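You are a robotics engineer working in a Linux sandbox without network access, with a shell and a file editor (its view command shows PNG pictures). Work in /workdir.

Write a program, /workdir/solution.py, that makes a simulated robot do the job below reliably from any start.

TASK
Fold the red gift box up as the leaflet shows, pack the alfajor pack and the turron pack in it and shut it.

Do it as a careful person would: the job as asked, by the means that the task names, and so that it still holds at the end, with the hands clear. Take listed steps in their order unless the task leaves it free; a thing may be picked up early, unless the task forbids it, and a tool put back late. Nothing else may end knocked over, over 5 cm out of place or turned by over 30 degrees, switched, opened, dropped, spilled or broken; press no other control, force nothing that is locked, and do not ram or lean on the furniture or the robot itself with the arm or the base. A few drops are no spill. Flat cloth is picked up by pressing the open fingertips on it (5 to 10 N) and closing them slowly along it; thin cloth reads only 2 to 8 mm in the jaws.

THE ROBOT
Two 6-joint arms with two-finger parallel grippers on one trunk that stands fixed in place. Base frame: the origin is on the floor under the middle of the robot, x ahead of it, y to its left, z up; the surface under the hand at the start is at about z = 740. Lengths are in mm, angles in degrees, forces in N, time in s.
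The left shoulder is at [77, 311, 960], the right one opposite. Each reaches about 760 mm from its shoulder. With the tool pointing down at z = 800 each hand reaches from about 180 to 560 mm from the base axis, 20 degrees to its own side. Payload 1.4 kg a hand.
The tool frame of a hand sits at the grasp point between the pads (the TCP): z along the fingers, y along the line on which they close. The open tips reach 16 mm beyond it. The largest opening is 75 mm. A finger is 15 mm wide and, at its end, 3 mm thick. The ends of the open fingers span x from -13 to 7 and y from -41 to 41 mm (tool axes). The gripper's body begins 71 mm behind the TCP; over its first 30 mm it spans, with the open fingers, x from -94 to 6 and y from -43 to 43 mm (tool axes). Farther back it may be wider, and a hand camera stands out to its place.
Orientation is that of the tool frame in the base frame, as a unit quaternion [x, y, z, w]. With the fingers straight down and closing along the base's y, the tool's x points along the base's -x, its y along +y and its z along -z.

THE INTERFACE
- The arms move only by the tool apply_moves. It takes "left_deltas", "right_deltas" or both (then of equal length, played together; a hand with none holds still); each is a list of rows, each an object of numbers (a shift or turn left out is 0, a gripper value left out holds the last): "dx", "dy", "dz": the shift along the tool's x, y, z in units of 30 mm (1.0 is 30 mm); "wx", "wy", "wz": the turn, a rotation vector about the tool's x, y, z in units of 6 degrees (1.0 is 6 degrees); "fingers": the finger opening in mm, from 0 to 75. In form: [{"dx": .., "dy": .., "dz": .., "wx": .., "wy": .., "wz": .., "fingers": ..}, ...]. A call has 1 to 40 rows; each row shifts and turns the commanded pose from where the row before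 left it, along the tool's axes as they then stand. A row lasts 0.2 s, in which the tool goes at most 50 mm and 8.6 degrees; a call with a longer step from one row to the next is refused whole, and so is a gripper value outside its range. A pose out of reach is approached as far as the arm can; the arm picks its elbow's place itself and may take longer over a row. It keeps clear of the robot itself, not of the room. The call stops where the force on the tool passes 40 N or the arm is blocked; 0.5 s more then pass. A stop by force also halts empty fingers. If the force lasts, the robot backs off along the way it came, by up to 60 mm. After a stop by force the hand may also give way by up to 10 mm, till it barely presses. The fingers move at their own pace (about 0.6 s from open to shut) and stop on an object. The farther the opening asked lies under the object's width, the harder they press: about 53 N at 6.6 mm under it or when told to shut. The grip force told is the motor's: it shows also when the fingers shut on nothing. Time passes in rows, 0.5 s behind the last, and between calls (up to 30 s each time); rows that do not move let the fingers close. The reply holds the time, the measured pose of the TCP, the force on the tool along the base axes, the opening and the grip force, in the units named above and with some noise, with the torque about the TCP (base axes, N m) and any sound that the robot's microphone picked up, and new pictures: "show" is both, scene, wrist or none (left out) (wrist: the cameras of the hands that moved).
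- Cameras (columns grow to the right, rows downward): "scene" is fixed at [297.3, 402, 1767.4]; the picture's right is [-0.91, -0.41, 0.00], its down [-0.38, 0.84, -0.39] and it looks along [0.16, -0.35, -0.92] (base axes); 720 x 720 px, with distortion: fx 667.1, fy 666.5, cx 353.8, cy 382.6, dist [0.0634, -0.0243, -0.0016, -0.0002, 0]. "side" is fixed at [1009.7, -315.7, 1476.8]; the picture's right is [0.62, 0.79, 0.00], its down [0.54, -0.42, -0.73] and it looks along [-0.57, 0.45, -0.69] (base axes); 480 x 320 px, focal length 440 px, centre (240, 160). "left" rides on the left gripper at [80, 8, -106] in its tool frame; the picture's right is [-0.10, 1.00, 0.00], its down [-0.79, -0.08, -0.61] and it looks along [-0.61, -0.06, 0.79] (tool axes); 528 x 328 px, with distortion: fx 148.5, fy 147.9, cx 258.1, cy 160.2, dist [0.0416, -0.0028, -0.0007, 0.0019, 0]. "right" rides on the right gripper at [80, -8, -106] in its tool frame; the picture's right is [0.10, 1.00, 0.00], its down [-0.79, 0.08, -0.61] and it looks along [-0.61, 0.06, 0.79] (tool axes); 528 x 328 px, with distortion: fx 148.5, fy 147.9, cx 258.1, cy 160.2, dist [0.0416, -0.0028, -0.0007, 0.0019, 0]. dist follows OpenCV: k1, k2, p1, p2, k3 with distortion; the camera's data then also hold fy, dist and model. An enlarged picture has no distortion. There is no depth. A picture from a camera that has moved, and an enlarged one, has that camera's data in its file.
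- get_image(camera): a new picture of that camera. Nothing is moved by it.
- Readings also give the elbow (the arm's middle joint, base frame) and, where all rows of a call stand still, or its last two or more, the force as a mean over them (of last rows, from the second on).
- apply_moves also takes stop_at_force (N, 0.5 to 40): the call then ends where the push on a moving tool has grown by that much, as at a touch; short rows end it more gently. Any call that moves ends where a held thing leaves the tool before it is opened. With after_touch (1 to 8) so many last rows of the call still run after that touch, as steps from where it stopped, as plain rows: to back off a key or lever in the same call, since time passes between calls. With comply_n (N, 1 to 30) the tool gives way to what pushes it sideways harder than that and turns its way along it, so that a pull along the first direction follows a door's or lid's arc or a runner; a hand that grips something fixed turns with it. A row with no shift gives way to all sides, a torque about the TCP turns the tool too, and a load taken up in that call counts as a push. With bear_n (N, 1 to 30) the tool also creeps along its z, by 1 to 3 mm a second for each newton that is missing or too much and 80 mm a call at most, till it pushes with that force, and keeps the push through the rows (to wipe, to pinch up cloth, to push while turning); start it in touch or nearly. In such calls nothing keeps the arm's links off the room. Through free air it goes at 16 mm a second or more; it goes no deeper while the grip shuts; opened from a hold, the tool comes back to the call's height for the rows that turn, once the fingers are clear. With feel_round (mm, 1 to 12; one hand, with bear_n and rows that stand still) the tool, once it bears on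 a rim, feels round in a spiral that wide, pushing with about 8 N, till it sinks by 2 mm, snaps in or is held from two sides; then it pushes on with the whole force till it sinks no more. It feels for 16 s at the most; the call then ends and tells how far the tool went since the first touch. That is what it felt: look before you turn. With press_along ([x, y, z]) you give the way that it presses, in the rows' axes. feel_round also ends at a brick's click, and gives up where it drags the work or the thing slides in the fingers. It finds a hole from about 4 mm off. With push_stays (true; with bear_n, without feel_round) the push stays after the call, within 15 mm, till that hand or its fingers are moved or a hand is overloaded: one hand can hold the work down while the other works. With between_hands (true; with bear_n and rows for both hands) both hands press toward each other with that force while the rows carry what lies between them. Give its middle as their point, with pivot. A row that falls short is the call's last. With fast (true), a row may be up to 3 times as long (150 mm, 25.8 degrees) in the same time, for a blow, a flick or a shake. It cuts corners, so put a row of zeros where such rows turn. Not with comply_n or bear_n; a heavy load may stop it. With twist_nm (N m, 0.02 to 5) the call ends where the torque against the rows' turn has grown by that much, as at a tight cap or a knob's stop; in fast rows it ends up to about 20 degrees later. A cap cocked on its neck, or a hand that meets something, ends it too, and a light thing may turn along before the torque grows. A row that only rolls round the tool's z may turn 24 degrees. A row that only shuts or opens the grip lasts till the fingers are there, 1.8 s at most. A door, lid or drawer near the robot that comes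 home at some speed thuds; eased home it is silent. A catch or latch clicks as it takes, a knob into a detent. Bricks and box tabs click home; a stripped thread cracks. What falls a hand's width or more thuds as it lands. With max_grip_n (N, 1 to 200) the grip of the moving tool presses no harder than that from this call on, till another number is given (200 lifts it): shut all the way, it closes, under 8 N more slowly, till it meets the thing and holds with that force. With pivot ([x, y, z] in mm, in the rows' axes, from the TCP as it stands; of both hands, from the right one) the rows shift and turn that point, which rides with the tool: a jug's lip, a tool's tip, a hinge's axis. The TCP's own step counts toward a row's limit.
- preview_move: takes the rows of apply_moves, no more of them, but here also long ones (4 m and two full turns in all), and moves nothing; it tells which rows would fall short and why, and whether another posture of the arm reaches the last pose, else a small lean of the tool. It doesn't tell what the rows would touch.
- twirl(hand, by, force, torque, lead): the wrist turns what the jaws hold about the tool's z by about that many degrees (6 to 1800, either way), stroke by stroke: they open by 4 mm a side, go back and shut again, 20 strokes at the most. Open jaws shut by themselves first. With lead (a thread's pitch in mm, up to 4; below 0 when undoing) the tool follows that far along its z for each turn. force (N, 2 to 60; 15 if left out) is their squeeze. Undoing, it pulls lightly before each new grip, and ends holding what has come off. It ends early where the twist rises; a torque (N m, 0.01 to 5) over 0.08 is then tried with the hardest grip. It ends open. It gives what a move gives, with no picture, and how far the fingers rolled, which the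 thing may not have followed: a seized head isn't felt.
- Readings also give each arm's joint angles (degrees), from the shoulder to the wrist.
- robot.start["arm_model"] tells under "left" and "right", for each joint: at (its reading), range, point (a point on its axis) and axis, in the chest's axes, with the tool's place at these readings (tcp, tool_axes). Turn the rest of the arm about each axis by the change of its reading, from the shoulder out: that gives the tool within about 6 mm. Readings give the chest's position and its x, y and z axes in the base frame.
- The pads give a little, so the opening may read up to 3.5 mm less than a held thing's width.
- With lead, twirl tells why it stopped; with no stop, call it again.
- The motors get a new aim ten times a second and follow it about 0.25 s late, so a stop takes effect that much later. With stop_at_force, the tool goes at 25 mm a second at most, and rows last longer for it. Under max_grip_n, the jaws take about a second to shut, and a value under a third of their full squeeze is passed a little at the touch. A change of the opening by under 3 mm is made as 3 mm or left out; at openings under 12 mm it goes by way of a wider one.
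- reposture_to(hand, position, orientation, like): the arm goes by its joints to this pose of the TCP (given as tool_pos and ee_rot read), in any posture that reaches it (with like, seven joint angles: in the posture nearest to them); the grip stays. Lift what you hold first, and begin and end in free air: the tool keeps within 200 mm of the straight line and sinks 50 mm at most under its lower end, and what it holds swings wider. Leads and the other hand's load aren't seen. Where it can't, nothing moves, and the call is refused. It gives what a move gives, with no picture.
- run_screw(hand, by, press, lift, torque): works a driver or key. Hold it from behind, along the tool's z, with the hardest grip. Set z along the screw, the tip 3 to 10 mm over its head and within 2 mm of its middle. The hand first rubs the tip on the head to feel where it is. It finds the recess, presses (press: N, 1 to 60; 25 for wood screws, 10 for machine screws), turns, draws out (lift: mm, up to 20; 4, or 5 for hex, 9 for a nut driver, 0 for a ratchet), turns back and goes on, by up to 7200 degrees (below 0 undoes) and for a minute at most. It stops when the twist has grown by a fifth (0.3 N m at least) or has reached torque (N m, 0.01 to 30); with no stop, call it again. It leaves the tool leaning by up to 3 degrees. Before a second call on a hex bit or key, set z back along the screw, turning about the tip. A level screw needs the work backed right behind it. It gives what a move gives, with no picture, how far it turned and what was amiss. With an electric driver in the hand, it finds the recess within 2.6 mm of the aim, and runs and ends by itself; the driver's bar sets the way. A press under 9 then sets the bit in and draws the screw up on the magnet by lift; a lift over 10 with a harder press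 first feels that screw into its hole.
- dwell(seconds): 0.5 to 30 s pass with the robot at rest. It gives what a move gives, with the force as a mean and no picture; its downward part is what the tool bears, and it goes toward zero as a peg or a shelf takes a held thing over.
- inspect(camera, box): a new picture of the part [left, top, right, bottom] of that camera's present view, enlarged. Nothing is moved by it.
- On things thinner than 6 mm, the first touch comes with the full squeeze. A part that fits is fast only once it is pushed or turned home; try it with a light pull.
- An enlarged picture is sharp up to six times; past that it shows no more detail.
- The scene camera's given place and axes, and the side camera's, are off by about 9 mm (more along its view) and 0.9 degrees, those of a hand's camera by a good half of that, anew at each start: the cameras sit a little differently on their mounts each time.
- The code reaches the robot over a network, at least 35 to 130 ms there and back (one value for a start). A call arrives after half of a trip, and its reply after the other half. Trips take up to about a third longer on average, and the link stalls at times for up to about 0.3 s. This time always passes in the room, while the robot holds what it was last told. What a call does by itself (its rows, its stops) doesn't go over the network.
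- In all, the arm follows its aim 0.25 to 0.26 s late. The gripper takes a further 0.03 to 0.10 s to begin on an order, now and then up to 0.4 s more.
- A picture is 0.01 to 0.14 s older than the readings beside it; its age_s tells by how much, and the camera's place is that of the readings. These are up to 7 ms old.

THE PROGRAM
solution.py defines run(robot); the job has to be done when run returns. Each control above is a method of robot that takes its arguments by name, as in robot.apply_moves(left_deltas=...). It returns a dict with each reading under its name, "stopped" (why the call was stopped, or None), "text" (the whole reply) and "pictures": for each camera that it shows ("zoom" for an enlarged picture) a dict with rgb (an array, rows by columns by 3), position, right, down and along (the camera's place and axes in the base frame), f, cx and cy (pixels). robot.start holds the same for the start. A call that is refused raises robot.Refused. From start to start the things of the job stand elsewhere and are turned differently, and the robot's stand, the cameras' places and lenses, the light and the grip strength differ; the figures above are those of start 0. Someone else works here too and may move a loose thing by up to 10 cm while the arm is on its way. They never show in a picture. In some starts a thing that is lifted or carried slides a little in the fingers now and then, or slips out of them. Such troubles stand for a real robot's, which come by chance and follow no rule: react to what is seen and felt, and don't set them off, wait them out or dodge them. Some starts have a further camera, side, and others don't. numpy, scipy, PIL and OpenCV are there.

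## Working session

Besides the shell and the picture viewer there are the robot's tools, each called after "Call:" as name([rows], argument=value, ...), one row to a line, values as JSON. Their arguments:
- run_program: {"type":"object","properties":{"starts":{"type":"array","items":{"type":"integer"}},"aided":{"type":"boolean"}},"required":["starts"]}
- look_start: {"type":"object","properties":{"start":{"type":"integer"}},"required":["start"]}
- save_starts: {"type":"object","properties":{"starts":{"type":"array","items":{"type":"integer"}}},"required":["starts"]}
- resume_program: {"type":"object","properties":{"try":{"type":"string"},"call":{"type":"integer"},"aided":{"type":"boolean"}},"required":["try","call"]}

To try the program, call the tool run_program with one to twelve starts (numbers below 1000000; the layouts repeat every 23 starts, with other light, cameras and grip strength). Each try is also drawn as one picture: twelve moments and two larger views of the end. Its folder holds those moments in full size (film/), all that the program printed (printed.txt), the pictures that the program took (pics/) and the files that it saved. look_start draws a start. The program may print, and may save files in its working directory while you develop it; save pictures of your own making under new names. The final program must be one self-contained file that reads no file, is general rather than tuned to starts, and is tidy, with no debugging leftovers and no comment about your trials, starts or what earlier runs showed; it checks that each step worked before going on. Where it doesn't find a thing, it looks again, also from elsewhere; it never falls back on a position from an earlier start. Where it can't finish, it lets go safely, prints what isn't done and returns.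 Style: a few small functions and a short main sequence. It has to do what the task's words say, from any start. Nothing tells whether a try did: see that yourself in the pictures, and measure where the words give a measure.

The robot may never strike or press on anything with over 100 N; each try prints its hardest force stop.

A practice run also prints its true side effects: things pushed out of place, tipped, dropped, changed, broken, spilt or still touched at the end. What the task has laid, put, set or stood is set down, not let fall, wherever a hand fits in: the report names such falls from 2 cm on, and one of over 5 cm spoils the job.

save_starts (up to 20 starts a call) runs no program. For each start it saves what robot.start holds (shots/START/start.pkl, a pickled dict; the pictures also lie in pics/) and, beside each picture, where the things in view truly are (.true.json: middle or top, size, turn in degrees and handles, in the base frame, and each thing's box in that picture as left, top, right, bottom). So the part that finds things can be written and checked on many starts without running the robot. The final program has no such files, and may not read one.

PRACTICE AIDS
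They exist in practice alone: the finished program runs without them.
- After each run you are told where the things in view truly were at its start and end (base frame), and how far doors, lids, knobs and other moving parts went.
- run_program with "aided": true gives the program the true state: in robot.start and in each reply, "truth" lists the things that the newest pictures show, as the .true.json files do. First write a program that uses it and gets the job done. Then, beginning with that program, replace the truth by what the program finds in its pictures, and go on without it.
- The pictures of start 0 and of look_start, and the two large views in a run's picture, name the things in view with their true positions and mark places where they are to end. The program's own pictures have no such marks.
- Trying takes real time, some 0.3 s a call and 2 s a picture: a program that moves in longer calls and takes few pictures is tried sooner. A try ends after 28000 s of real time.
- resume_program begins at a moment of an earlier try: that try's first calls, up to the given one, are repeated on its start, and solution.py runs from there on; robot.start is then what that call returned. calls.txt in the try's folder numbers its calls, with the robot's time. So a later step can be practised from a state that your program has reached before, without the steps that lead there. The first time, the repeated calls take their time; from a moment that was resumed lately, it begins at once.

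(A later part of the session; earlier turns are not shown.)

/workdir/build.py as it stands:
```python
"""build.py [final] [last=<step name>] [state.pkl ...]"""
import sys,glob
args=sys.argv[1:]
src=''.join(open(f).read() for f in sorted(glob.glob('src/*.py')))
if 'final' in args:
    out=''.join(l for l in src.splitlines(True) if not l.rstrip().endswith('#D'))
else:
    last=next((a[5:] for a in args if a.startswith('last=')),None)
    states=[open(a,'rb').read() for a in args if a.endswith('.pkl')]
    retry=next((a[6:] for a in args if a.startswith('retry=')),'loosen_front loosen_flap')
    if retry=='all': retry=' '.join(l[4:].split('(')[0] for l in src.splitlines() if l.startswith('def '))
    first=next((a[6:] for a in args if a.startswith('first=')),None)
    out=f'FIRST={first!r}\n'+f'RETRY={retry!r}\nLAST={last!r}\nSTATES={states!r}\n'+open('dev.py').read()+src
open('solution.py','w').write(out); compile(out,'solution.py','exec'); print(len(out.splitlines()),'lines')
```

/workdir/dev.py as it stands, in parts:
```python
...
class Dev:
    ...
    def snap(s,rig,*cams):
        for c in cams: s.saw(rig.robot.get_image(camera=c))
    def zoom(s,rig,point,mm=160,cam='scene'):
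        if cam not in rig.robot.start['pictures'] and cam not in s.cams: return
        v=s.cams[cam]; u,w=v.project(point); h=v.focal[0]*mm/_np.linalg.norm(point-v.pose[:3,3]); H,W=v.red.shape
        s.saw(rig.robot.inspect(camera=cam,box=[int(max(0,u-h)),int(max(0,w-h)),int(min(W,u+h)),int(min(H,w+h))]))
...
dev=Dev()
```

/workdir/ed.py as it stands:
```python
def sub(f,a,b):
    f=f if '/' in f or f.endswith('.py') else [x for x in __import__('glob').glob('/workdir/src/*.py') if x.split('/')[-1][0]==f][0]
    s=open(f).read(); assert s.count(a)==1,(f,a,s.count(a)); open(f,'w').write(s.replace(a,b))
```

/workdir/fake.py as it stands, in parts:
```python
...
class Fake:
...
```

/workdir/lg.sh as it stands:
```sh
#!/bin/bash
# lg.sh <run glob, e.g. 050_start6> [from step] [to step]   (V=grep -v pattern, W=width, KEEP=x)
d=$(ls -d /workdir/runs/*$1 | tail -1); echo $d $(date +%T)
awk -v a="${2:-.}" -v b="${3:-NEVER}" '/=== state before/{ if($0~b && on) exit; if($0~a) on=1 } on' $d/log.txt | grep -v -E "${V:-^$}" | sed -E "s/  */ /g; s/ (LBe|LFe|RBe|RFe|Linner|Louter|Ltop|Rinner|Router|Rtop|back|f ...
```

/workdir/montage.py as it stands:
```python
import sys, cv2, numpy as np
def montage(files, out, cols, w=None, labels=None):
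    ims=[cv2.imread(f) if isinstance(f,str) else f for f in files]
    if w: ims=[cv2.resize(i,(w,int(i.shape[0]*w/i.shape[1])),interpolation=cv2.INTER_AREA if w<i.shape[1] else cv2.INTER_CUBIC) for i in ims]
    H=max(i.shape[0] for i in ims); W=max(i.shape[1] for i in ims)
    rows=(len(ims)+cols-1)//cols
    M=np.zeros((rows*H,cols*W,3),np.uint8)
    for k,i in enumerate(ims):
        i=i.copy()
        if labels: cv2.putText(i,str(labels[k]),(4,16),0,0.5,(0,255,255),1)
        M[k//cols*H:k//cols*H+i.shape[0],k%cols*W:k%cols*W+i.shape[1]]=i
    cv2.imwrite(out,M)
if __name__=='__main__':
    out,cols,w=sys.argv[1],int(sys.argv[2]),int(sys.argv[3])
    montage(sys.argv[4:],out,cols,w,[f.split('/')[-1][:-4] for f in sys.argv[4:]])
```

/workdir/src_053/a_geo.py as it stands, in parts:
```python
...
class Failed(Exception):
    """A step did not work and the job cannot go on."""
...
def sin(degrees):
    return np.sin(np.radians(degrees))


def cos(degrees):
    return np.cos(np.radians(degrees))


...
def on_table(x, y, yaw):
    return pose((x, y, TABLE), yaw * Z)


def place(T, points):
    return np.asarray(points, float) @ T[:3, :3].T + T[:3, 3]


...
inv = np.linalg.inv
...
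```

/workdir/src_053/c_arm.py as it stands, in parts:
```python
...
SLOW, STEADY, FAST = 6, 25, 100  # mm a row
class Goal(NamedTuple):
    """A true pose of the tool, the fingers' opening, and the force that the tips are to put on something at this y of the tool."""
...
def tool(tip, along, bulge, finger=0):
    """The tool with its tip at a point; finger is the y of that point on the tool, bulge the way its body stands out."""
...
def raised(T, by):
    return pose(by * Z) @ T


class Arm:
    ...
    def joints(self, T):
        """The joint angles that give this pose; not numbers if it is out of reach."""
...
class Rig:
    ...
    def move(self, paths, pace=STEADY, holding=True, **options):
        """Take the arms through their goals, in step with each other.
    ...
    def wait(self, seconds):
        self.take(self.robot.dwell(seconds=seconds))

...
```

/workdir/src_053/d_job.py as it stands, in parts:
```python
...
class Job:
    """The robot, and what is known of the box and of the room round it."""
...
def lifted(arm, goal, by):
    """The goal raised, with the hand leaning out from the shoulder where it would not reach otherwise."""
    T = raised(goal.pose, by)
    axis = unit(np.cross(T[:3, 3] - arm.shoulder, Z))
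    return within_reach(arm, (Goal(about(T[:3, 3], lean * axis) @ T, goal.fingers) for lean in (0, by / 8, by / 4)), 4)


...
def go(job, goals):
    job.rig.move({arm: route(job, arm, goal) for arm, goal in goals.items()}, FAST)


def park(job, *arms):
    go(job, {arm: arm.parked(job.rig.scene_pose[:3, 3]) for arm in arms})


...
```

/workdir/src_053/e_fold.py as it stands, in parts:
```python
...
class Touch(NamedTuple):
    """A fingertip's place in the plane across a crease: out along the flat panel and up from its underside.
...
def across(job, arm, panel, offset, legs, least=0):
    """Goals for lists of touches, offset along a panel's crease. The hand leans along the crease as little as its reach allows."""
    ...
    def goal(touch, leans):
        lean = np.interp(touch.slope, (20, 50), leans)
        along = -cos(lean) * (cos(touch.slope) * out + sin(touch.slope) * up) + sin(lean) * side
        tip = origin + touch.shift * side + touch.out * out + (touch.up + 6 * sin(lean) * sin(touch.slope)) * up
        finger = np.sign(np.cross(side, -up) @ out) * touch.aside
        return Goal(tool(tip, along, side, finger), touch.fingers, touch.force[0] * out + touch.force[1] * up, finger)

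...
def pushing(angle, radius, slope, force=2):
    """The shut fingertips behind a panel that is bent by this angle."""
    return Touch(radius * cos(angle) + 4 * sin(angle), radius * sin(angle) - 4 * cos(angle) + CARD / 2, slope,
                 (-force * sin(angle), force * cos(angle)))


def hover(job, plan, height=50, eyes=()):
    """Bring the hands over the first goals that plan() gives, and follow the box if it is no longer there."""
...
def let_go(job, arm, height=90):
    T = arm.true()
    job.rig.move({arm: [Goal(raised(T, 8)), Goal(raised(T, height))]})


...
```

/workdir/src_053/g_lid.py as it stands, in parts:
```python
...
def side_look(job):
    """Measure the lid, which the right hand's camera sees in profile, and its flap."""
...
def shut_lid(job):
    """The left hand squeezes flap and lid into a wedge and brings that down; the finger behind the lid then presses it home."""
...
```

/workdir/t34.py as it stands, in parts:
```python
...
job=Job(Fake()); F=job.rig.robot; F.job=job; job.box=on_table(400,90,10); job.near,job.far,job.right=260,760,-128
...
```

```bash
cd /workdir && sed -n '/^def shut_lid/,$p' src_050/g_lid.py; ./lg.sh 049* shut_lid | head -50; cat fake.py | head -80; cat t34.py; cat load.py
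```

```text
def shut_lid(job):
    """One fingertip bends the flap in while the other, behind the lid, brings that down and at last presses it home."""
    arm = job.rig.left

    def fork(lid, flap, reach, force=0):
        behind = pushing(lid, 80, 0)
        ahead = np.array(pushing(lid + flap, reach, 0)[:2]) + 114.8 * np.array([cos(lid), sin(lid)])
        rise, run = ahead - behind[:2]
        span = np.hypot(rise, run) - 4
        return Touch(*ahead, max(0, np.degrees(np.arctan2(-rise, run))), (-force * sin(lid), force * cos(lid)), span, -span / 2 - 2)

    def on_lid(lid, fingers, force):
        return pushing(lid, 80, 6, force)._replace(fingers=fingers, aside=fingers / 2 + 2)

    def plan():
        return across(job, arm, "lid", 0, [
            [fork(29, 45, 40), *(fork(29, flap, 40) for flap in (60, 75, 90, 105, 120))],
            [fork(35, 118, 40, 3), fork(43, 118, 40, 3), fork(52, 118, 40, 2), fork(60, 118, 38, 1), fork(67, 114, 31, 1), fork(74, 108, 23, 1)],
            [on_lid(75, 46, 3), on_lid(75, 75, 3), on_lid(84, 75, 4), on_lid(92, 75, 9)]])

    side_look(job)
    hover(job, lambda: {arm: plan()[0][0]}, 30, [arm])
    bend, tuck, shut = plan()
    job.rig.move({arm: bend}, 10, holding=False)
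    dev.snap(job.rig, "right")  #D
    job.rig.move({arm: tuck}, 4, holding=False)
    dev.snap(job.rig, "right")  #D
    job.rig.move({arm: shut}, SLOW, holding=False)
    job.rig.wait(6)
    job.rig.move({arm: [Goal(raised(shut[-1].pose, by)) for by in (6, 60)]})
    job.angles.update(lid=90, flap=90)
    park(job, arm)
    side_look(job)
    park(job, job.rig.right)
    dev.zoom(job.rig, job.box[:3, 3], 200)  #D
    if min(job.angles["lid"], job.angles["flap"]) < 82:
        raise Failed("the lid is not shut")
/workdir/runs/049_start6 02:20:44
[358 0s] === state before shut_lid call 358
[359 532s] R tip [420.3 -72.4 852.5] off [0.3 -0. 2.5] F [0.8 -0.6 -1.2] w 75.1
[360 533s] L tip [412.6 118.2 952.8] off [1.2 0.8 0.8] F [1.7 0.3 0.1] w 68.3
[361 533s] truth ([415.0, 130.0, 741.0], -85.0, 0) Lwing=84 lid=28 Rwing=84 flap=56
[361 533s] scene fit [409. 118.1] -86.8 [160, 161] {}
[362 533s] truth ([415.0, 130.0, 741.0], -85.0, 0) Lwing=84 lid=28 Rwing=84 flap=56
[362 533s] hand fit [408.3 120.2] -86.8 79 {}
[363 537s] L tip [410.3 121.4 879.1] off [0.6 1.1 2.3] F [2. -0.3 5.3] w 40.5
[364 537s] truth ([418.0, 131.0, 741.0], -85.0, 0) Lwing=84 lid=29 Rwing=85 flap=113
[365 539s] L tip [410. 121.3 873.6] off [10.6 1.6 6.7] F [1.2 0.9 5.7] w 40.5
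[365 539s] clock: 538.8 left_tool_pos: [410.9, 137.5, 885.7] left_ee_rot: [0.684, 0.711, 0.019, 0.162] left_contact_force: [1.2, 0.9, 5.7] left_wrist_torque: [0.02, 0.02, 0.0] left_gripper_width: 40.5 left_grasp_force: 1.9 left_jo
[366 539s] truth ([418.0, 131.0, 741.0], -85.0, 0) Lwing=84 lid=29 Rwing=85 flap=122
[367 540s] L tip [411.2 120.7 869.6] off [19.7 1.5 12.7] F [2.1 0.4 5.6] w 40.8
[367 540s] clock: 540.3 left_tool_pos: [410.0, 136.6, 879.2] left_ee_rot: [0.679, 0.697, 0.091, 0.212] left_contact_force: [2.1, 0.4, 5.6] left_wrist_torque: [0.05, -0.11, -0.01] left_gripper_width: 40.8 left_grasp_force: 2.8 left
[368 540s] truth ([418.0, 131.0, 741.0], -85.0, 0) Lwing=85 Ltop=93 lid=29 Rwing=85 flap=128
[369 542s] !! stopped in row 4 (left hand): the held thing left the tool; the commanded pose is now the measured one
[369 542s] L tip [389.7 120.7 849.4] off [4.4 1.8 3.5] F [0.2 -0.6 1.1] w 40.8
[370 543s] L tip [389.2 120.6 849.7] off [4. 1.7 3.8] F [0.9 2.1 2.2] w 40.8
[370 543s] clock: 541.9 left_tool_pos: [389.5, 134.4, 859.5] left_ee_rot: [0.674, 0.692, 0.139, 0.219] left_contact_force: [0.2, -0.6, 1.1] left_wrist_torque: [0.03, -0.01, -0.01] left_gripper_width: 40.8 left_grasp_force: 2.2 lef
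[371 543s] truth ([417.0, 131.0, 741.0], -85.0, 0) Lwing=88 lid=48 Rwing=88 flap=119
[372 544s] L tip [384.4 120.3 841.7] off [3.9 1.7 5. ] F [0.2 0.8 1.8] w 40.8
[372 544s] clock: 543.9 left_tool_pos: [383.8, 132.6, 850.9] left_ee_rot: [0.667, 0.688, 0.177, 0.226] left_contact_force: [0.2, 0.8, 1.8] left_wrist_torque: [0.03, -0.03, 0.01] left_gripper_width: 40.8 left_grasp_force: 2.5 left_
[373 544s] truth ([417.0, 131.0, 741.0], -85.0, 0) Lwing=88 lid=54 Rwing=88 flap=118
[374 545s] !! stopped in row 3 (left hand): the held thing left the tool; the commanded pose is now the measured one
[374 545s] L tip [380.6 122. 835.9] off [4.3 3.6 4.8] F [-0.4 0. 1.2] w 38.4
[375 546s] L tip [379.4 121.1 834.7] off [3. 2.7 3.6] F [-1.4 0.4 2.1] w 38.4
[375 546s] clock: 545.4 left_tool_pos: [380.7, 134.6, 846.0] left_ee_rot: [0.672, 0.694, 0.149, 0.213] left_contact_force: [-0.4, 0.0, 1.2] left_wrist_torque: [-0.01, -0.01, -0.03] left_gripper_width: 38.4 left_grasp_force: 2.7 le
[376 546s] truth ([417.0, 131.0, 741.0], -85.0, 0) Lwing=88 lid=61 Rwing=88 flap=114
[377 548s] !! stopped in row 2 (left hand): the held thing left the tool; the commanded pose is now the measured one
[377 548s] L tip [377.9 121.5 830.4] off [5.6 3.3 6.5] F [-0.9 -0.8 1.4] w 38.4
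[378 549s] L tip [375.1 120.5 826.9] off [2.8 2.3 3. ] F [-1.2 1.9 1.9] w 35.7
[378 549s] clock: 547.7 left_tool_pos: [378.5, 134.7, 841.1] left_ee_rot: [0.676, 0.697, 0.12, 0.205] left_contact_force: [-0.9, -0.8, 1.4] left_wrist_torque: [0.03, 0.02, 0.04] left_gripper_width: 38.4 left_grasp_force: 2.0 left_
[379 549s] truth ([419.0, 131.0, 741.0], -85.0, 0) Lwing=89 lid=69 Rwing=89 flap=106
[380 551s] L tip [369.2 116.8 829.3] off [3. -1.1 0.6] F [2.6 -1.5 2.1] w 45.9
[380 551s] clock: 551.4 left_tool_pos: [372.9, 131.7, 843.5] left_ee_rot: [0.681, 0.722, -0.047, 0.109] left_contact_force: [2.6, -1.5, 2.1] left_wrist_torque: [0.04, -0.06, 0.01] left_gripper_width: 45.9 left_grasp_force: 0.5 lef
[381 551s] truth ([418.0, 131.0, 741.0], -85.0, 0) Lwing=89 lid=72 Rwing=89 flap=103
[382 553s] L tip [352.5 117.5 826.2] off [0.7 0.4 -0.9] F [0.9 0.3 0.9] w 75.1
[382 553s] clock: 552.9 left_tool_pos: [357.4, 130.9, 841.2] left_ee_rot: [0.683, 0.722, -0.048, 0.1] left_contact_force: [0.9, 0.3, 0.9] left_wrist_torque: [-0.04, -0.05, -0.02] left_gripper_width: 75.1 left_grasp_force: 0.4 left
[383 553s] truth ([415.0, 130.0, 741.0], -84.0, 0) Lwing=89 lid=72 Rwing=89 flap=103
[384 554s] L tip [350.3 117.5 815.1] off [1.4 0.6 0.2] F [1.6 0.4 3.4] w 75.1
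[384 554s] clock: 554.4 left_tool_pos: [354.6, 130.9, 829.5] left_ee_rot: [0.683, 0.721, -0.048, 0.102] left_contact_force: [1.6, 0.4, 3.4] left_wrist_torque: [0.04, -0.07, 0.0] left_gripper_width: 75.1 left_grasp_force: 0.5 left_
[385 554s] truth ([415.0, 130.0, 741.0], -84.0, 0) Lwing=89 lid=81 Rwing=89 flap=98
[386 556s] L tip [347.4 117.9 800.9] off [-0.5 1. -2.9] F [0.5 -0.8 5.9] w 75.1
[386 556s] clock: 555.8 left_tool_pos: [351.9, 131.4, 814.9] left_ee_rot: [0.682, 0.723, -0.051, 0.1] left_contact_force: [0.5, -0.8, 5.9] left_wrist_torque: [0.04, -0.27, -0.05] left_gripper_width: 75.1 left_grasp_force: 0.4 left
[387 556s] truth ([415.0, 130.0, 741.0], -84.0, 0) Lwing=89 lid=91 Rwing=89 flap=88
[389 566s] L tip [348.3 116.7 861.8] off [0.3 -0.1 -1.9] F [0.2 -0.3 0.2] w 74.8
[390 566s] truth ([415.0, 130.0, 741.0], -84.0, 0) Lwing=89 lid=91 Rwing=89 flap=88
[391 568s] L tip [228. 481.4 960.3] off [-2. 1.4 -4.7] F [0.4 0.4 -1.9] w 74.8
[392 568s] truth ([415.0, 130.0, 741.0], -84.0, 0) Lwing=89 lid=91 Rwing=89 flap=88
# offline dry run: ideal robot; per call: joint room, wrist x, wrist gap, gripper gap, lowest body point, panels touched
exec(open('load.py').read())
from scipy.spatial import cKDTree
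def _box(x0,x1,y0,y1,z0,z1,d=5):
    g=np.stack(np.meshgrid(*[np.linspace(a,b,max(2,int(abs(b-a)/d)+1)) for a,b in((x0,x1),(y0,y1),(z0,z1))],indexing='ij'),-1)
    m=np.ones(g.shape[:3],bool); m[1:-1,1:-1,1:-1]=False; return g[m]
_BODY=np.concatenate([_box(-95,7,-47,47,-86,-60),_box(75,101,-21,21,-134,-106),_box(-14,75,-4,4,-128,-120),
    np.array([(-44+30*cos(a),30*sin(a),z) for a in range(0,360,12) for z in range(-170,-86,6)])])
_ZS=np.arange(16,-60,-3.)
_FING=np.array([(x,y,z) for z in _ZS for x in np.linspace(np.interp(-z,(-16,35,50),(-5,-50,-95)),7,int(4+(16-z)/4)) for y in(0,np.interp(-z,(-16,10,50),(2.5,7.5,27)))])
def gripper_points(w):
    F=_FING.copy(); F[:,1]=np.minimum(47,F[:,1]+w/2); return np.concatenate([F,F*(1,-1,1),_BODY])
_SPH=np.array([(cos(a)*cos(b),sin(a)*cos(b),sin(b)) for a in range(0,360,15) for b in range(-75,76,15)])
class Fake:
    class Refused(Exception): pass
    def __init__(s):
        s.T={}; s.w={'left':75,'right':75}; s.track=[]; s.t=0; s.n=0
        for h,sd in(('left',1),('right',-1)): s.T[h]=Arm(h,sd).parked(np.array([300,0,1800.])).pose
        s.start=s.reply()
    def reply(s):
        r=dict(text='click' if s.low() else '',stopped=None,clock=s.t)
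        for h in s.T:
            r[h+'_tool_pos']=s.T[h][:3,3]; r[h+'_ee_rot']=Rotation.from_matrix(s.T[h][:3,:3]).as_quat(); r[h+'_contact_force']=[0,0,10]; r[h+'_gripper_width']=max(s.w[h],s.held); r[h+'_grasp_force']=0
        return r
    held=2
    def low(s): return any(place(T,(1,0,16))[2]<757 for T in s.T.values())
    def apply_moves(s,fast=False,**kw):
        import inspect
        rows={h:kw[h+'_deltas'] for h in s.T if h+'_deltas' in kw}; s.n+=1
        who='/'.join(f.function for f in inspect.stack()[2:5][::-1] if f.function not in('trial','<module>'))+':'+''.join(h[0] for h in rows)
        for i in range(len(next(iter(rows.values())))):
            for h,R in rows.items():
                g=lambda *k: np.array([R[i].get(a,0) for a in k]); d,t=g('dx','dy','dz')*30,g('wx','wy','wz')*6
                assert np.linalg.norm(d)<(150 if fast else 50) and np.linalg.norm(t)<(25.8 if fast else 8.6),(d,t)
                T0=s.T[h]; s.T[h]=s.T[h]@pose(d,t); s.w[h]=R[i].get('fingers',s.w[h]) if kw.get("max_grip_n",200)>15 or kw.get("max_grip_n")==3 else max(R[i].get('fingers',s.w[h]),s.hold(h))
            s.t+=.2; s.track.append((s.n,who,dict(s.T),dict(s.w),s.job.box,dict(s.job.angles)))
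        s.t+=.5; return s.reply()
    def hold(s,h): return min(s.w[h],66)
    def dwell(s,seconds): s.t+=seconds; return s.reply()
def locate(job,arms=(),free=(),turn=0):
    for k in free: job.angles.setdefault(k,0)
    return 0
def side_look(job): go(job,{job.rig.right: Goal(job.box @ tool((190, 0, 110), (-cos(28), 0.3, -sin(28)), Z), 75)})
_init=Rig.__init__
def _i(s,r): _init(s,r); s.scene_pose=pose((300,0,1800))
Rig.__init__=_i
dev.log=lambda *a:None
_press=press
def press(job,goals,height=CARD):
    job.rig.move({arm: [Goal(raised(goal.pose, 6), goal.fingers)] for arm, goal in goals.items()})
    job.rig.move({arm: [Goal(goal.pose), Goal(goal.pose,goal.fingers)] for arm, goal in goals.items()}, 10)
    assert all(a.room(g)>0 for a,g in goals.items())
def touched(P,box,angles):
    out=set()
    for name,F in fold(box,angles).items():
        if name is None: continue
        q=place(inv(F),P); q=q[abs(q[:,2]-1.5)<3]; c=OUTLINES[name][:,:2].astype(np.float32)
        q=q[(q[:,:2]>c.min(0)).all(1)&(q[:,:2]<c.max(0)).all(1)]
        if any(cv2.pointPolygonTest(c,(float(x),float(y)),False)>0 for x,y,_ in q): out.add(''.join(w[0] for w in name.split()[:-1]).upper()+name.split()[-1])
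    return out
def report(job,verbose=False):
    F=job.rig.robot; out={}; hits={}; names={}; last=None
    for n,who,T1,w,box,angles in F.track:
      for k in((.33,.67,1) if verbose and last else(1,)):
        T={h:last[h]@pose(*[k*v for v in step(last[h],T1[h])]) if last else T1[h] for h in T1}
        W={};G={};A={}
        for a in job.rig.arms:
            q=a.joints(T[a.name]); fr=a.chain(q); W[a.name]=np.linspace(fr[3][:3,3],fr[4][:3,3],5); G[a.name]=place(T[a.name],gripper_points(w[a.name]))
            A[a.name]=(np.concatenate([W[a.name][::2],np.linspace(fr[2][:3,3],fr[3][:3,3],6)])[:,None]+42*_SPH).reshape(-1,3)
        row=[min(np.minimum(a.joints(T[a.name])-LIMITS[0],LIMITS[1]-a.joints(T[a.name])).min() for a in job.rig.arms),
             min(W[h][-1,0] for h in W),min(G[h][G[h][:,2]<930][:,0].min(initial=300) for h in W),np.linalg.norm(W['left'][:,None]-W['right'][None],axis=2).min(),
             min(99,cKDTree(np.r_[G['left'][::3],A['left']]).query(np.r_[G['right'][::3],A['right']],distance_upper_bound=99)[0].min()),min(G[h][2*len(_FING):,2].min() for h in W)-TABLE]
        out[n]=np.minimum(out.get(n,1e9),row); names[n]=who
        if verbose:
            for h in W:
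                if h[0] in who.split(':')[1]: hits.setdefault(n,set()).update(h[0]+'.'+x for x in touched(np.r_[G[h][np.r_[_FING[:,2],_FING[:,2],_BODY[:,2]]<0],A[h]],box,angles))
      last=T1
    if verbose:
        for n,r in out.items():
            if verbose>1 or hits.get(n) or (r<(8,200,145,150,12,8)).any(): print('   ',n,names[n],r.round().astype(int),*sorted(hits.get(n,())))
import sys
exec(open('fake.py').read())
Rig.scene_view=lambda s:None; Rig.hand_view=lambda s,a:None
packed=lambda *a:True
def find_label(view,name,near,reach): return 1,pose((430,-200,768),30*Z)
Fake.hold=lambda s,h: 48 if s.pack else 30 if s.lid else min(s.w[h],66)
job=Job(Fake()); F=job.rig.robot; F.job=job; job.box=on_table(400,90,10); job.near,job.far,job.right=260,760,-128
for s in (loosen_front,loosen_flap,raise_back_wall,raise_front_wall,fold_left_ears,fold_right_ears,close_right_side,close_left_side,pack_alfajor,pack_turron,fold_flap,fold_wings,lead_wings_in,shut_lid):
    F.track=[]; F.pack='pack' in s.__name__; F.lid=s is shut_lid; F.held=48 if F.pack else 2
    t=time.time(); s(job); t=time.time()-t
    if s.__name__ in sys.argv[1:] or len(sys.argv)==1: print(s.__name__,f'{t:.1f}s'); report(job,1)
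import glob,pickle,json,time
_src=''.join(open(f).read() for f in sorted(glob.glob('/workdir/src/*.py')))
class _Dev:
    def log(s,*a): print(*a)
    def __getattr__(s,n): return lambda *a,**k: None
dev=_Dev()
exec(_src)
np.set_printoptions(precision=1,suppress=True,linewidth=220)
from montage import montage
def loadpic(p):
    c=json.load(open(p+'.json')); c['rgb']=cv2.imread(p+'.png')[:,:,::-1].copy(); return c
```

```bash
cd /workdir && cat ed.py && python3 - <<'EOF'
import re
s=open('src/g_lid.py').read()
i=s.index('def shut_lid(job):')
s=s[:i]+'''def shut_lid(job):
    """The left hand backs the box. One finger of the right bends the flap in; the other brings the lid down and presses it home."""
    rig = job.rig
    left, right = rig.arms

    def backing(gap, lift=0):
        return Goal(job.box @ tool((0, 66.5 + gap, 36 + lift), (sin(62), 0, -cos(62)), Y), 0)

    def fork(lid, flap, reach, on_lid=0, on_flap=2, gap=0):
        behind, ahead = pushing(lid - gap, 82, 0, on_lid), pushing(lid + flap, reach, 0, on_flap)
        tip = np.array(ahead[:2]) + 114.8 * np.array([cos(lid), sin(lid)])
        rise, run = tip - behind[:2]
        span = np.hypot(rise, run) - 4
        return Touch(*tip, max(0, np.degrees(np.arctan2(-rise, run))), np.add(behind.force, ahead.force), min(span, 75), -span / 2 - 2)

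    def on_lid(lid, fingers, force):
        return pushing(lid, 82, 6, force)._replace(fingers=fingers, aside=fingers / 2 + 2)

    def plan():
        lid, back = job.angles["lid"], min(job.angles["lid"] - 2, 44)
        return across(job, right, "lid", -10, [
            [fork(lid, 45, 46, 0, 0, 3), *(fork(*stage) for stage in np.linspace((lid, 60, 47, 0, 2, 3), (back, 122, 45, 0, 2, 1), 7))],
            [fork(*stage) for stage in np.linspace((back + 5, 122, 45, 1.5), (71, 120, 36, 1.5), 7)],
            [fork(73, 106, 30, 1.5, 0), on_lid(75, 50, 2), on_lid(75, 75, 2), on_lid(84, 75, 4), on_lid(92, 75, 9)]])

    side_look(job)
    go(job, {left: backing(30, 50)})
    rig.move({left: [backing(30), backing(10), backing(-6)]}, 15)
    hover(job, lambda: {right: plan()[0][0]}, 30, [right])
    bend, tuck, shut = plan()
    rig.move({right: bend[:5]}, 10, holding=False)  #D
    dev.snap(job.rig, "right")  #D
    bend = bend[5:]  #D
    rig.move({right: bend}, 10, holding=False)
    dev.snap(job.rig, "right")  #D
    rig.move({right: tuck[:5]}, SLOW, holding=False)  #D
    dev.snap(job.rig, "right")  #D
    tuck = tuck[5:]  #D
    rig.move({right: tuck}, SLOW, holding=False)
    dev.snap(job.rig, "right")  #D
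    rig.move({right: shut[:2]}, SLOW, holding=False)  #D
    dev.snap(job.rig, "right")  #D
    shut = shut[2:]  #D
    rig.move({right: shut}, SLOW, holding=False)
    rig.move({left: [backing(30), backing(40, 70)]})
    rig.wait(4)
    let_go(job, right, 60)
    job.angles.update(lid=90, flap=90)
    park(job, left)
    side_look(job)
    park(job, right)
    dev.zoom(job.rig, job.box[:3, 3], 200)  #D
    if job.angles["lid"] < 82:
        raise Failed("the lid is not shut")
'''
open('src/g_lid.py','w').write(s)
EOF
export OMP_NUM_THREADS=1; python3 t34.py shut_lid; cat t28.py; grep -n "before shut_lid" runs/053_start*/log.txt
```

```text
def sub(f,a,b):
    f=f if '/' in f or f.endswith('.py') else [x for x in __import__('glob').glob('/workdir/src/*.py') if x.split('/')[-1][0]==f][0]
    s=open(f).read(); assert s.count(a)==1,(f,a,s.count(a)); open(f,'w').write(s.replace(a,b))
shut_lid 0.7s
    132 shut_lid:l [ 27 418 300 508  99  30] l.LBear l.Linner l.Louter l.Ltop l.Lwing l.back l.lid
    133 shut_lid/hover/go:r [  1 402 300 303  92  30]
    134 shut_lid:r [  2 422 300 274  59  30] r.flap
    135 shut_lid:r [ 27 377 300 274  60  30] r.flap
    136 shut_lid:r [ 27 294 292 281  61  30] r.flap r.lid
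    137 shut_lid:r [ 27 274 262 280  46  30] r.flap
    138 shut_lid:r [ 27 276 263 276  47  30] r.flap r.lid
    139 shut_lid:r [ 27 360 300 279  73  30] r.flap r.lid
    140 shut_lid:l [ 27 360 300 290  75  30] l.back l.lid
    141 shut_lid/let_go:r [ 27 360 300 314  77 100] r.flap
    142 shut_lid/park/go:l [  6 246 300 316  83 100]
    144 shut_lid/park/go:r [  6 246 300 757  99  76]
exec(open('fake.py').read())
import sys,os
from multiprocessing import Pool
ROOM={0:(260,760,-128),1:(192,690,-180),2:(296,740,-66),3:(236,724,-24),4:(284,720,10),5:(224,688,-120),6:(272,752,-252),7:(348,868,-152),8:(296,756,-216),9:(268,760,-110),10:(236,724,-54),11:(176,664,-112),12:(292,712,-124),13:(168,652,-197),14:(240,672,-136),15:(244,700,29),16:(304,780,-152),17:(188,655,-174),18:(280,736,-148),19:(236,696,-170),20:(244,744,-192),21:(336,792,-64),22:(152,620,-144)}
if not os.path.exists('packs.pkl'):
    P={}
    for n in range(23):
        st=pickle.load(open(f'shots/{n}/start.pkl','rb')); v=View(st['pictures']['scene']); box,v.pose=find_blank(v)
        P[n]=box,{k:find_label(v,k,pose((450,-100,TABLE+28)),380) for k in LABELS}
    pickle.dump(P,open('packs.pkl','wb'))
P=pickle.load(open('packs.pkl','rb'))
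class V: pass
Rig.scene_view=lambda s:None; Rig.hand_view=lambda s,a:None
packed=lambda *a:True
STEPS=eval(sys.argv[2]) if len(sys.argv)>2 else (loosen_front,loosen_flap,raise_back_wall,raise_front_wall,fold_left_ears,fold_right_ears,close_right_side,close_left_side,pack_alfajor,pack_turron,fold_flap,fold_wings,lead_wings_in,shut_lid)
Fake.hold=lambda s,h: 48 if s.pack else 30 if s.lid else min(s.w[h],66)
def f(n):
    global find_label
    box,packs=P[n]
    good=[p for s,p in packs.values() if s>0.6] or [pose((430,-200,768),30*Z)]
    def find_label(view,name,near,reach): return 1,(packs[name][1] if packs[name][0]>0.6 else good[0])
    job=Job(Fake()); F=job.rig.robot; F.job=job; job.box=box; job.near,job.far,job.right=ROOM[n]; out=[]
    for s in STEPS:
        F.track=[]; F.pack='pack' in s.__name__; F.lid=s is shut_lid; F.held=48 if F.pack else 2
        try: s(job)
        except Failed as e: out.append(f'FAILED {s.__name__} {e}'); break
        r=report(job); v=np.array(r[1:r.index(']')].split(),int) if r else np.full(6,999)
        if (v<(5,215,150,145,12,-9)).any(): out.append(f'{s.__name__} {r[:r.index(" at")]}')
    return f'{n} t={F.t:.0f} '+'; '.join(out)
with Pool(2) as p: print('\n'.join(p.map(f,eval(sys.argv[1]))))
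runs/053_start17/log.txt:432:[330 584s] === state before shut_lid call 330
runs/053_start21/log.txt:406:[313 548s] === state before shut_lid call 313
```

```bash
cd /workdir && cat > t37.py <<'EOF'
exec(open('fake.py').read())
job=Job(Fake()); F=job.rig.robot; F.job=job; job.box=on_table(428,120,-87); job.near,job.far,job.right=260,760,-128
job.angles={f"{s} {p}":90 for s in('left','right') for p in ("outer","top","inner","front ear","back ear")}|dict(back=89,front=89,lid=34,flap=57)|{'left wing':87,'right wing':87}
F.pack=False;F.lid=True
shut_lid(job)
last=None
for n,who,T,w,b,a in F.track:
    h='right' if who.endswith('r') else 'left'
    arm=getattr(job.rig,h)
    if last!=n: print(n,who)
    last=n
    print('   ',arm.joints(T[h]),place(inv(job.box),place(T[h],(1,0,16))),round(w[h]))
EOF
export OMP_NUM_THREADS=1; python3 t37.py | awk '/shut_lid/{print; c=0; next} {c++; if(c%3==1) print}' | head -90
```

```text
1 shut_lid/side_look/go:r
    [-47.    5.  100.3  74.7   0.    0. ] [ 591.7 -228.8  220. ] 75
    [-20.3   8.8 109.3  42.2 -21.4 -15.7] [486.9 -48.6 169.7] 75
    [  6.4  12.7 118.4   9.7 -42.8 -31.5] [269.   17.4 164. ] 75
2 shut_lid/go:l
    [ 47.    5.  100.3  74.7   0.    0. ] [-372.7 -178.2  220. ] 75
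    [18.  35.5 69.4 70.3 37.  -5.5] [-192.9   56.8  210.2] 0
    [-1.4 59.6 55.4 56.9 61.7 -9.2] [  0.3 101.1 145.5] 0
3 shut_lid:l
    [-1.4 65.  62.  44.9 61.7 -9.2] [ 0.  97.  73.5] 0
    [-1.4 69.5 62.  40.4 61.7 -9.2] [-0.  96.5 36. ] 0
    [-1.6 63.1 75.6 32.7 61.7 -9.8] [ 0.  68.7 36. ] 0
4 shut_lid/hover/go:r
    [ 15.3  15.3 122.5  -3.5 -49.9 -36.7] [190.   0. 160.] 75
    [ 41.4  46.   39.5  60.5 -36.1 -39.8] [-10.   -7.4 265.8] 74
5 shut_lid:r
    [ 41.4  42.3  62.1  41.5 -36.1 -39.8] [-10.2  -7.1 195.8] 74
    [ 41.5  42.3  68.3  35.7 -35.8 -39.7] [ -8.8  -9.4 167.6] 72
    [ 41.6  42.9  72.4  30.9 -35.2 -39.7] [ -7.5  -9.  145.1] 65
6 shut_lid:r
    [ 42.1  41.4  77.8  23.8 -32.4 -41.1] [ -7.7  -3.2 135.9] 55
    [ 43.7  37.5  87.1  12.7 -26.9 -44.1] [ -8.1   2.  133.6] 43
7 shut_lid:r
    [ 45.   35.9  91.6   7.7 -23.3 -45.6] [ -7.9  -0.2 130. ] 42
    [ 48.3  34.8  94.7   6.3 -15.4 -46.8] [ -7.2 -10.6 120.4] 41
    [ 53.5  35.8  93.8   8.5  -1.7 -47.2] [ -7.3 -18.  112.2] 40
    [ 58.3  39.3  90.8  10.9  11.7 -46. ] [ -8.  -23.4 102. ] 39
8 shut_lid:r
    [ 61.2  42.6  87.6  13.   20.4 -44.5] [ -8.4 -26.3  94.9] 38
    [ 64.7  49.3  80.7  17.7  32.6 -41.1] [ -9.  -29.6  83.8] 37
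9 shut_lid:r
    [ 63.7  47.5  83.4  15.6  28.4 -41.8] [ -8.7 -29.9  81.2] 40
    [ 60.4  42.2  91.5   9.3  15.6 -43.9] [ -8.2 -34.4  77.9] 40
    [ 56.8  38.6  96.7   5.5   2.9 -44.6] [ -8.3 -40.4  77. ] 50
    [ 52.7  38.6  96.1   6.6  -9.6 -42.2] [ -9.3 -42.6  73.8] 50
    [ 48.5  38.5  95.6   7.8 -22.1 -39.8] [ -8.3 -46.7  78. ] 50
10 shut_lid:r
    [ 46.1  38.   96.3   7.8 -30.3 -37.9] [ -6.3 -54.2  84.6] 75
    [ 46.9  37.2  98.9   6.  -29.7 -37.1] [ -5.1 -64.3  79.3] 75
    [ 47.1  38.1 100.2   4.7 -29.4 -36.8] [ -1.8 -69.4  66. ] 75
    [ 47.1  39.2 101.    4.7 -28.9 -36.4] [  4.5 -74.3  51.9] 75
11 shut_lid:l
    [-1.5 65.5 70.5 35.5 61.7 -9.6] [ 0.2 79.8 35.8] 0
    [-1.3 66.1 57.5 48.4 61.7 -9.1] [  0.1 104.5  82.3] 0
12 shut_lid/let_go:r
    [ 47.1  38.9 101.2   6.1 -28.6 -36.2] [  8.8 -77.7  50.7] 75
    [ 47.1  33.   97.5  15.7 -28.6 -36.2] [  8.8 -77.7 102.7] 75
13 shut_lid/park/go:l
    [-1.3 64.4 55.2 52.4 61.7 -9. ] [  0.  106.5 106. ] 0
    [22.9 31.9 73.4 67.  30.9 -4.5] [-243.5   49.1  204.7] 0
    [47.  -0.6 91.5 81.6  0.  -0. ] [-374.1 -176.7  280. ] 0
14 shut_lid/side_look/go:r
    [ 47.1  33.   97.5  15.7 -28.6 -36.2] [  8.8 -77.7 102.7] 75
    [ 15.3  14.  121.4  -1.1 -49.9 -36.7] [190.   0. 170.] 75
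15 shut_lid/park/go:r
    [ 15.3  22.7 126.5 -15.  -49.9 -36.7] [190.   0. 110.] 75
    [-11.4  12.7 111.5  26.4 -28.5 -21. ] [428.   12.5 157.9] 75
    [-38.1   2.7  96.5  67.8  -7.1  -5.2] [ 581.9 -152.9  244.5] 75
```

```bash
cd /workdir && python3 - <<'EOF'
from ed import sub
sub('g','pushing(lid - gap, 82, 0, on_lid)','pushing(lid - gap, np.interp(flap, (45, 100), (88, 76)), 0, on_lid)')
sub('g','np.add(behind.force, ahead.force), min(span, 75), -span / 2 - 2)','np.add(behind.force, ahead.force), span, -span / 2 - 2)')
sub('g','pushing(lid, 82, 6, force)','pushing(lid, 76, 6, force)')
EOF
export OMP_NUM_THREADS=1; python3 t37.py | awk '/shut_lid/{print; c=0; next} {c++; if(c%3==1) print}' | sed -n '/^5 /,/^11 /p'; python3 build.py retry=none runs/053_start21/state_shut_lid.pkl runs/053_start17/state_shut_lid.pkl; sed -n 310,316p runs/053_start21/calls.txt | cut -c1-100
```

```text
1543 lines
310 537.7 s inspect
311 544.3 s dwell
312 548.3 s apply_moves
313 548.4 s inspect
314 548.4 s get_image
315 550.6 s apply_moves
316 550.6 s get_imageTraceback (most recent call last):
  File "/workdir/t37.py", line 5, in <module>
    shut_lid(job)
    ~~~~~~~~^^^^^
  File "<string>", line 1395, in shut_lid
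  File "<string>", line 827, in hover
  File "<string>", line 640, in go
  File "<string>", line 524, in move
  File "<string>", line 524, in <genexpr>
  File "<string>", line 484, in row_count
  File "<string>", line 476, in rows
Failed: the right hand cannot reach [418. 121. 959.]
```

```bash
cd /workdir && cat > t38.py <<'EOF'
exec(open('load.py').read())
for fl,r,lid,gap,rad in ((45,46,34,3,88),(45,46,34,3,92),(50,46,34,3,90),(45,44,34,2,92),(60,47,34,3,85)):
    behind, ahead = pushing(lid - gap, rad, 0), pushing(lid + fl, r, 0)
    tip = np.array(ahead[:2]) + 114.8 * np.array([cos(lid), sin(lid)])
    rise, run = tip - behind[:2]
    print(np.hypot(rise, run) - 4, np.degrees(np.arctan2(-rise, run)))
EOF
export OMP_NUM_THREADS=1; python3 t38.py
```

```text
69.28840929219754 -24.494976694955255
66.02877176066086 -22.640739244812742
67.05222937455486 -20.389572749650664
63.09336258209726 -24.061885569077653
70.04074081554678 -16.449270467305894
```

```bash
cd /workdir && python3 - <<'EOF'
from ed import sub
sub('e','go(job, {arm: Goal(raised(goal.pose, height), goal.fingers) for arm, goal in plan().items()})','go(job, {arm: lifted(arm, goal, height) for arm, goal in plan().items()})')
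sub('g','on_lid(84, 75, 4), on_lid(92, 75, 9)]])','on_lid(84, 75, 4), on_lid(92, 75, 9)]], 48)')
EOF
export OMP_NUM_THREADS=1; python3 t37.py | awk '/shut_lid/{print; c=0; next} {c++; if(c%3==1) print}' | sed -n '/^4 /,/^11 /p'; python3 build.py retry=none runs/053_start21/state_shut_lid.pkl runs/053_start17/state_shut_lid.pkl
```

```text
4 shut_lid/hover/go:r
    [ 15.3  15.3 122.5  -3.5 -49.9 -36.7] [190.   0. 160.] 75
    [ 44.3  41.5  46.2  55.8 -27.7 -41.8] [-11.8  -8.2 267.3] 69
5 shut_lid:r
    [ 44.5  49.9  44.   58.4 -26.9 -42. ] [-10.6  -9.3 196.1] 69
    [ 44.7  52.3  45.   57.8 -26.4 -42. ] [ -9.  -11.  168.1] 70
    [ 44.5  52.   50.7  52.3 -25.9 -42.2] [ -7.9  -8.1 145.8] 66
6 shut_lid:r
    [ 44.1  53.4  50.9  50.4 -26.  -42.7] [ -8.4  -0.7 133.9] 58
    [ 45.4  47.6  63.1  38.8 -21.  -43.9] [ -8.9   4.7 131.3] 45
7 shut_lid:r
    [ 46.5  44.5  70.1  32.4 -18.2 -44.5] [ -8.7   2.8 128. ] 44
    [ 48.3  40.7  79.8  23.8 -14.5 -44.9] [ -7.7  -7.5 119.1] 43
    [ 50.2  37.1  90.7  11.9 -10.6 -45.9] [ -7.3 -15.1 110.3] 43
    [ 51.6  35.  100.6  -1.2  -8.2 -47.6] [ -7.5 -20.9 100. ] 41
8 shut_lid:r
    [ 52.4  34.6 106.2  -9.8  -6.7 -49.1] [ -7.5 -24.1  93. ] 41
    [ 53.5  35.4 113.2 -22.6  -4.8 -51.7] [ -7.3 -27.9  82.3] 40
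9 shut_lid:r
    [ 53.3  35.6 110.8 -18.   -5.7 -50.4] [ -8.1 -29.7  80.3] 44
    [ 52.8  36.  103.7  -4.   -8.3 -46.3] [ -7.3 -37.9  78.3] 44
    [ 50.6  40.   91.8  11.7 -14.8 -43.3] [ -9.8 -38.3  77. ] 50
    [ 48.4  43.9  79.9  27.5 -21.4 -40.3] [ -6.5 -44.   84.3] 50
10 shut_lid:r
    [ 48.8  43.3  81.1  26.8 -21.2 -39.9] [ -6.5 -48.2  84. ] 75
    [ 49.6  42.3  84.2  24.9 -20.9 -39.1] [ -5.1 -58.8  77.9] 75
    [ 49.8  43.2  85.9  23.6 -20.6 -38.7] [ -0.2 -64.9  62.2] 75
    [ 49.8  44.2  87.1  23.3 -20.3 -38.4] [  6.9 -70.6  47.2] 75
11 shut_lid:l
1543 lines
```

Call:
resume_program(try="053_start21", call=312, aided=true)

```text
start 21: the program ran to its end; ended at 588 s after 30 calls; force stops 0; side effects: none; picture: runs/054_start21/film.png
truly, at the start (base frame, mm): red gift box middle [572.0, 226.0, 741.0], turned 65.0 degrees; alfajor pack middle [553.0, -145.0, 758.0], turned 85.0 degrees; red gift box inside top [568.0, 227.0, 743.0], turned 65.0 degrees; turron pack middle [464.0, -137.0, 758.0], turned 85.0 degrees; red gift box left lid wing middle [362.0, 206.0, 741.0], turned to 0.0 degrees (shut 90.0, open 0.0); red gift box lid middle [407.0, 302.0, 741.0], turned to -0.0 degrees (shut 90.0, open 0.0); red gift box left back ear middle [441.0, 158.0, 741.0], turned to 0.0 degrees (shut 90.0, open 0.0); red gift box tuck flap middle [329.0, 338.0, 741.0], turned to -0.0 degrees (shut 90.0, open 0.0); red gift box back wall middle [488.0, 264.0, 741.0], turned to -0.0 degrees (shut 90.0, open 0.0); red gift box left outer wall middle [519.0, 111.0, 741.0], turned to -0.0 degrees (shut 90.0, open 0.0); red gift box right lid wing middle [451.0, 398.0, 741.0], turned to 0.0 degrees (shut 90.0, open 0.0); red gift box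 left wall top middle [504.0, 79.0, 741.0], turned to 0.0 degrees (shut 90.0, open 0.0); red gift box left inner wall middle [489.0, 47.0, 741.0], turned to 0.0 degrees (shut 90.0, open 0.0); red gift box right back ear middle [538.0, 369.0, 741.0], turned to 0.0 degrees (shut 90.0, open 0.0); red gift box left front ear middle [605.0, 82.0, 741.0], turned to -0.0 degrees (shut 90.0, open 0.0); red gift box right outer wall middle [624.0, 340.0, 741.0], turned to -0.0 degrees (shut 90.0, open 0.0)
truly, at the end (base frame, mm): red gift box middle [420.0, 121.0, 741.0], turned -88.0 degrees; alfajor pack middle [422.0, 156.0, 753.0], turned 2.0 degrees; red gift box inside top [424.0, 121.0, 743.0], turned -88.0 degrees; turron pack middle [423.0, 93.0, 753.0], turned 3.0 degrees; red gift box left wall top middle [417.0, 211.0, 807.0], turned to 81.0 degrees (shut 90.0, open 0.0); red gift box left front ear middle [384.0, 210.0, 773.0], turned to 89.5 degrees (shut 90.0, open 0.0); red gift box left outer wall middle [417.0, 215.0, 774.0], turned to 89.6 degrees (shut 90.0, open 0.0); red gift box left inner wall middle [417.0, 208.0, 776.0], turned to 98.2 degrees (shut 90.0, open 0.0); red gift box left lid wing middle [418.0, 204.0, 780.0], turned to 89.1 degrees (shut 90.0, open 0.0); red gift box left back ear middle [449.0, 213.0, 772.0], turned to 89.5 degrees (shut 90.0, open 0.0); red gift box front wall middle [361.0, 119.0, 774.0], turned to 89.4 degrees (shut 90.0, open 0.0); red gift box tuck flap middle [364.0, 119.0, 773.0], turned to 88.1 degrees (shut 90.0, open 0.0)
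truly, parts that move: red gift box left lid wing turns from 90 (shut) to 0 (open) degrees: 0 at the start, 0 to 118.8 on the way, 89.1 at the end; red gift box lid turns from 90 (shut) to 0 (open) degrees: -0 at the start, -2.4 to 91.5 on the way, 91.5 at the end; red gift box left back ear turns from 90 (shut) to 0 (open) degrees: 0 at the start, -3.5 to 130.7 on the way, 89.5 at the end; red gift box tuck flap turns from 90 (shut) to 0 (open) degrees: -0 at the start, -11.5 to 106.5 on the way, 88.1 at the end; red gift box back wall turns from 90 (shut) to 0 (open) degrees: -0 at the start, -0.5 to 136.3 on the way, 90.8 at the end; red gift box left outer wall turns from 90 (shut) to 0 (open) degrees: -0 at the start, -0.3 to 90.1 on the way, 89.6 at the end; red gift box right lid wing turns from 90 (shut) to 0 (open) degrees: 0 at the start, -1.5 to 122.6 on the way, 89.1 at the end; red gift box left wall top turns from 90 (shut) to 0 (open) degrees: 0 at the start, -0.3 to 98.3 on the way, 81 at the end
```

```bash
cd /workdir && ./lg.sh 054_start21 | head -70; ls runs/054_start21/pics | grep png | tr '\n' ' '
```

```text
/workdir/runs/054_start21 02:33:43
[313 0s] === state before shut_lid call 313
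[314 0s] truth ([425.0, 121.0, 741.0], -88.0, 0) Linner=98 Lwing=87 Ltop=81 lid=34 Rinner=99 Rwing=87 Rtop=80 flap=57
[314 0s] scene fit [430.6 121.5] -89.1 [188, 192] {}
[315 550s] R tip [433.5 -68. 851. ] off [0.1 0.5 1. ] F [0.2 -0.7 -0.3] w 75.0
[316 550s] truth ([425.0, 121.0, 741.0], -88.0, 0) Lwing=87 Ltop=81 lid=34 Rinner=99 Rwing=87 Rtop=80 flap=57
[317 550s] truth ([425.0, 121.0, 741.0], -88.0, 0) Lwing=87 Ltop=81 lid=34 Rinner=99 Rwing=87 Rtop=80 flap=57
[317 550s] side look 250 {'lid': 33, 'flap': 42}
[318 554s] L tip [527.8 123.9 827.6] off [0.1 0.1 1.6] F [0.8 0.1 0.4] w 0.0
[319 556s] L tip [493.2 123.5 775.9] off [1.4 0.5 -0.1] F [2.3 0.4 0.3] w 0.0
[320 558s] R tip [421.2 132.6 945.4] off [-2. 1.1 -2.4] F [-1.5 -1.7 -1.1] w 69.0
[321 558s] truth ([420.0, 121.0, 741.0], -88.0, 0) Linner=98 Lwing=87 Ltop=81 lid=34 Rinner=99 flap=57
[321 558s] scene fit [426.3 123.9] -89.0 [137, 59] {}
[322 558s] truth ([420.0, 121.0, 741.0], -88.0, 0) Linner=98 Lwing=87 Ltop=81 lid=34 Rinner=99 flap=57
[322 558s] hand fit [429. 121.6] -87.9 45 {}
[323 561s] R tip [417. 128.3 882.3] off [-4.8 -3. -1.4] F [-1.5 -1.7 0.7] w 62.1
[324 561s] truth ([420.0, 121.0, 741.0], -88.0, 0) Linner=98 Lwing=87 Ltop=81 lid=36 Rinner=99 Rwing=87 flap=81
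[325 562s] R tip [418.8 132. 872.1] off [-11.8 0.4 0.3] F [-1.9 0.8 3.3] w 45.9
[326 562s] truth ([420.0, 121.0, 741.0], -88.0, 0) Linner=98 Lwing=88 Ltop=81 lid=44 Rwing=88 Rtop=80 flap=106
[327 565s] R tip [395.9 132.2 833.9] off [-8.5 1.5 -5.1] F [-2.3 1. 2.2] w 43.2
[328 565s] truth ([421.0, 121.0, 741.0], -88.0, 0) Linner=98 Lwing=89 Ltop=81 lid=70 Rwing=89 Rtop=80 flap=103
[329 567s] R tip [391.3 131. 818.5] off [-7.2 0.5 -4.6] F [-3.6 -0.8 2.4] w 40.5
[330 567s] truth ([421.0, 121.0, 741.0], -88.0, 0) Linner=98 Lwing=89 Ltop=81 lid=78 Rwing=89 Rtop=80 flap=102
[331 569s] R tip [385.3 127.7 824.9] off [-4.3 -2.5 -4.2] F [-0.4 -1.3 -0.2] w 50.4
[332 569s] truth ([421.0, 121.0, 741.0], -88.0, 0) Linner=98 Lwing=89 Ltop=81 lid=78 Rwing=89 Rtop=80 flap=99
[333 572s] R tip [373.7 128.2 805.7] off [0.7 -1.4 -0.3] F [-1.5 -2. 13.2] w 75.0
[334 574s] L tip [533.8 124.7 844.7] off [-1.6 -0.7 -1.3] F [-3.3 -0.7 0.3] w 0.0
[336 580s] R tip [371.7 126.9 861.1] off [-0.8 1. -0.4] F [1.5 2. -0.8] w 75.0
[337 582s] L tip [231.6 485.7 963.7] off [1.1 2.8 3.7] F [0.3 -0.7 -0.2] w 0.0
[338 582s] truth ([420.0, 121.0, 741.0], -88.0, 0) Linner=98 Lwing=89 Ltop=81 lid=92 Rinner=99 Rwing=89 Rtop=80 flap=88
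[338 582s] scene fit [426.1 124.1] -89.5 [123, 121] {}
[339 584s] R tip [427.8 -66.4 851.5] off [-0.1 -0.5 1.5] F [0.5 -0.7 0.9] w 75.0
[340 584s] truth ([420.0, 121.0, 741.0], -88.0, 0) Lwing=89 lid=92 Rinner=99 Rwing=89 Rtop=80 flap=88
[341 584s] truth ([420.0, 121.0, 741.0], -88.0, 0) Lwing=89 lid=92 Rinner=99 Rwing=89 Rtop=80 flap=88
[341 584s] side look 339 {'lid': 85, 'flap': 94}
[342 587s] R tip [229.8 -483.6 961.5] off [-0.7 -0.7 1.5] F [0.5 0.8 0.3] w 75.0
[343 587s] truth ([420.0, 121.0, 741.0], -88.0, 0) Linner=98 Lwing=89 Ltop=81 flap=88
[343 587s] === state before end call 343
357_scene.png 359_right.png 360_scene.png 364_scene.png 365_right.png 367_right.png 369_right.png 371_right.png 373_right.png 375_right.png 381_scene.png 383_right.png 384_scene.png 386_zoom.png 
```

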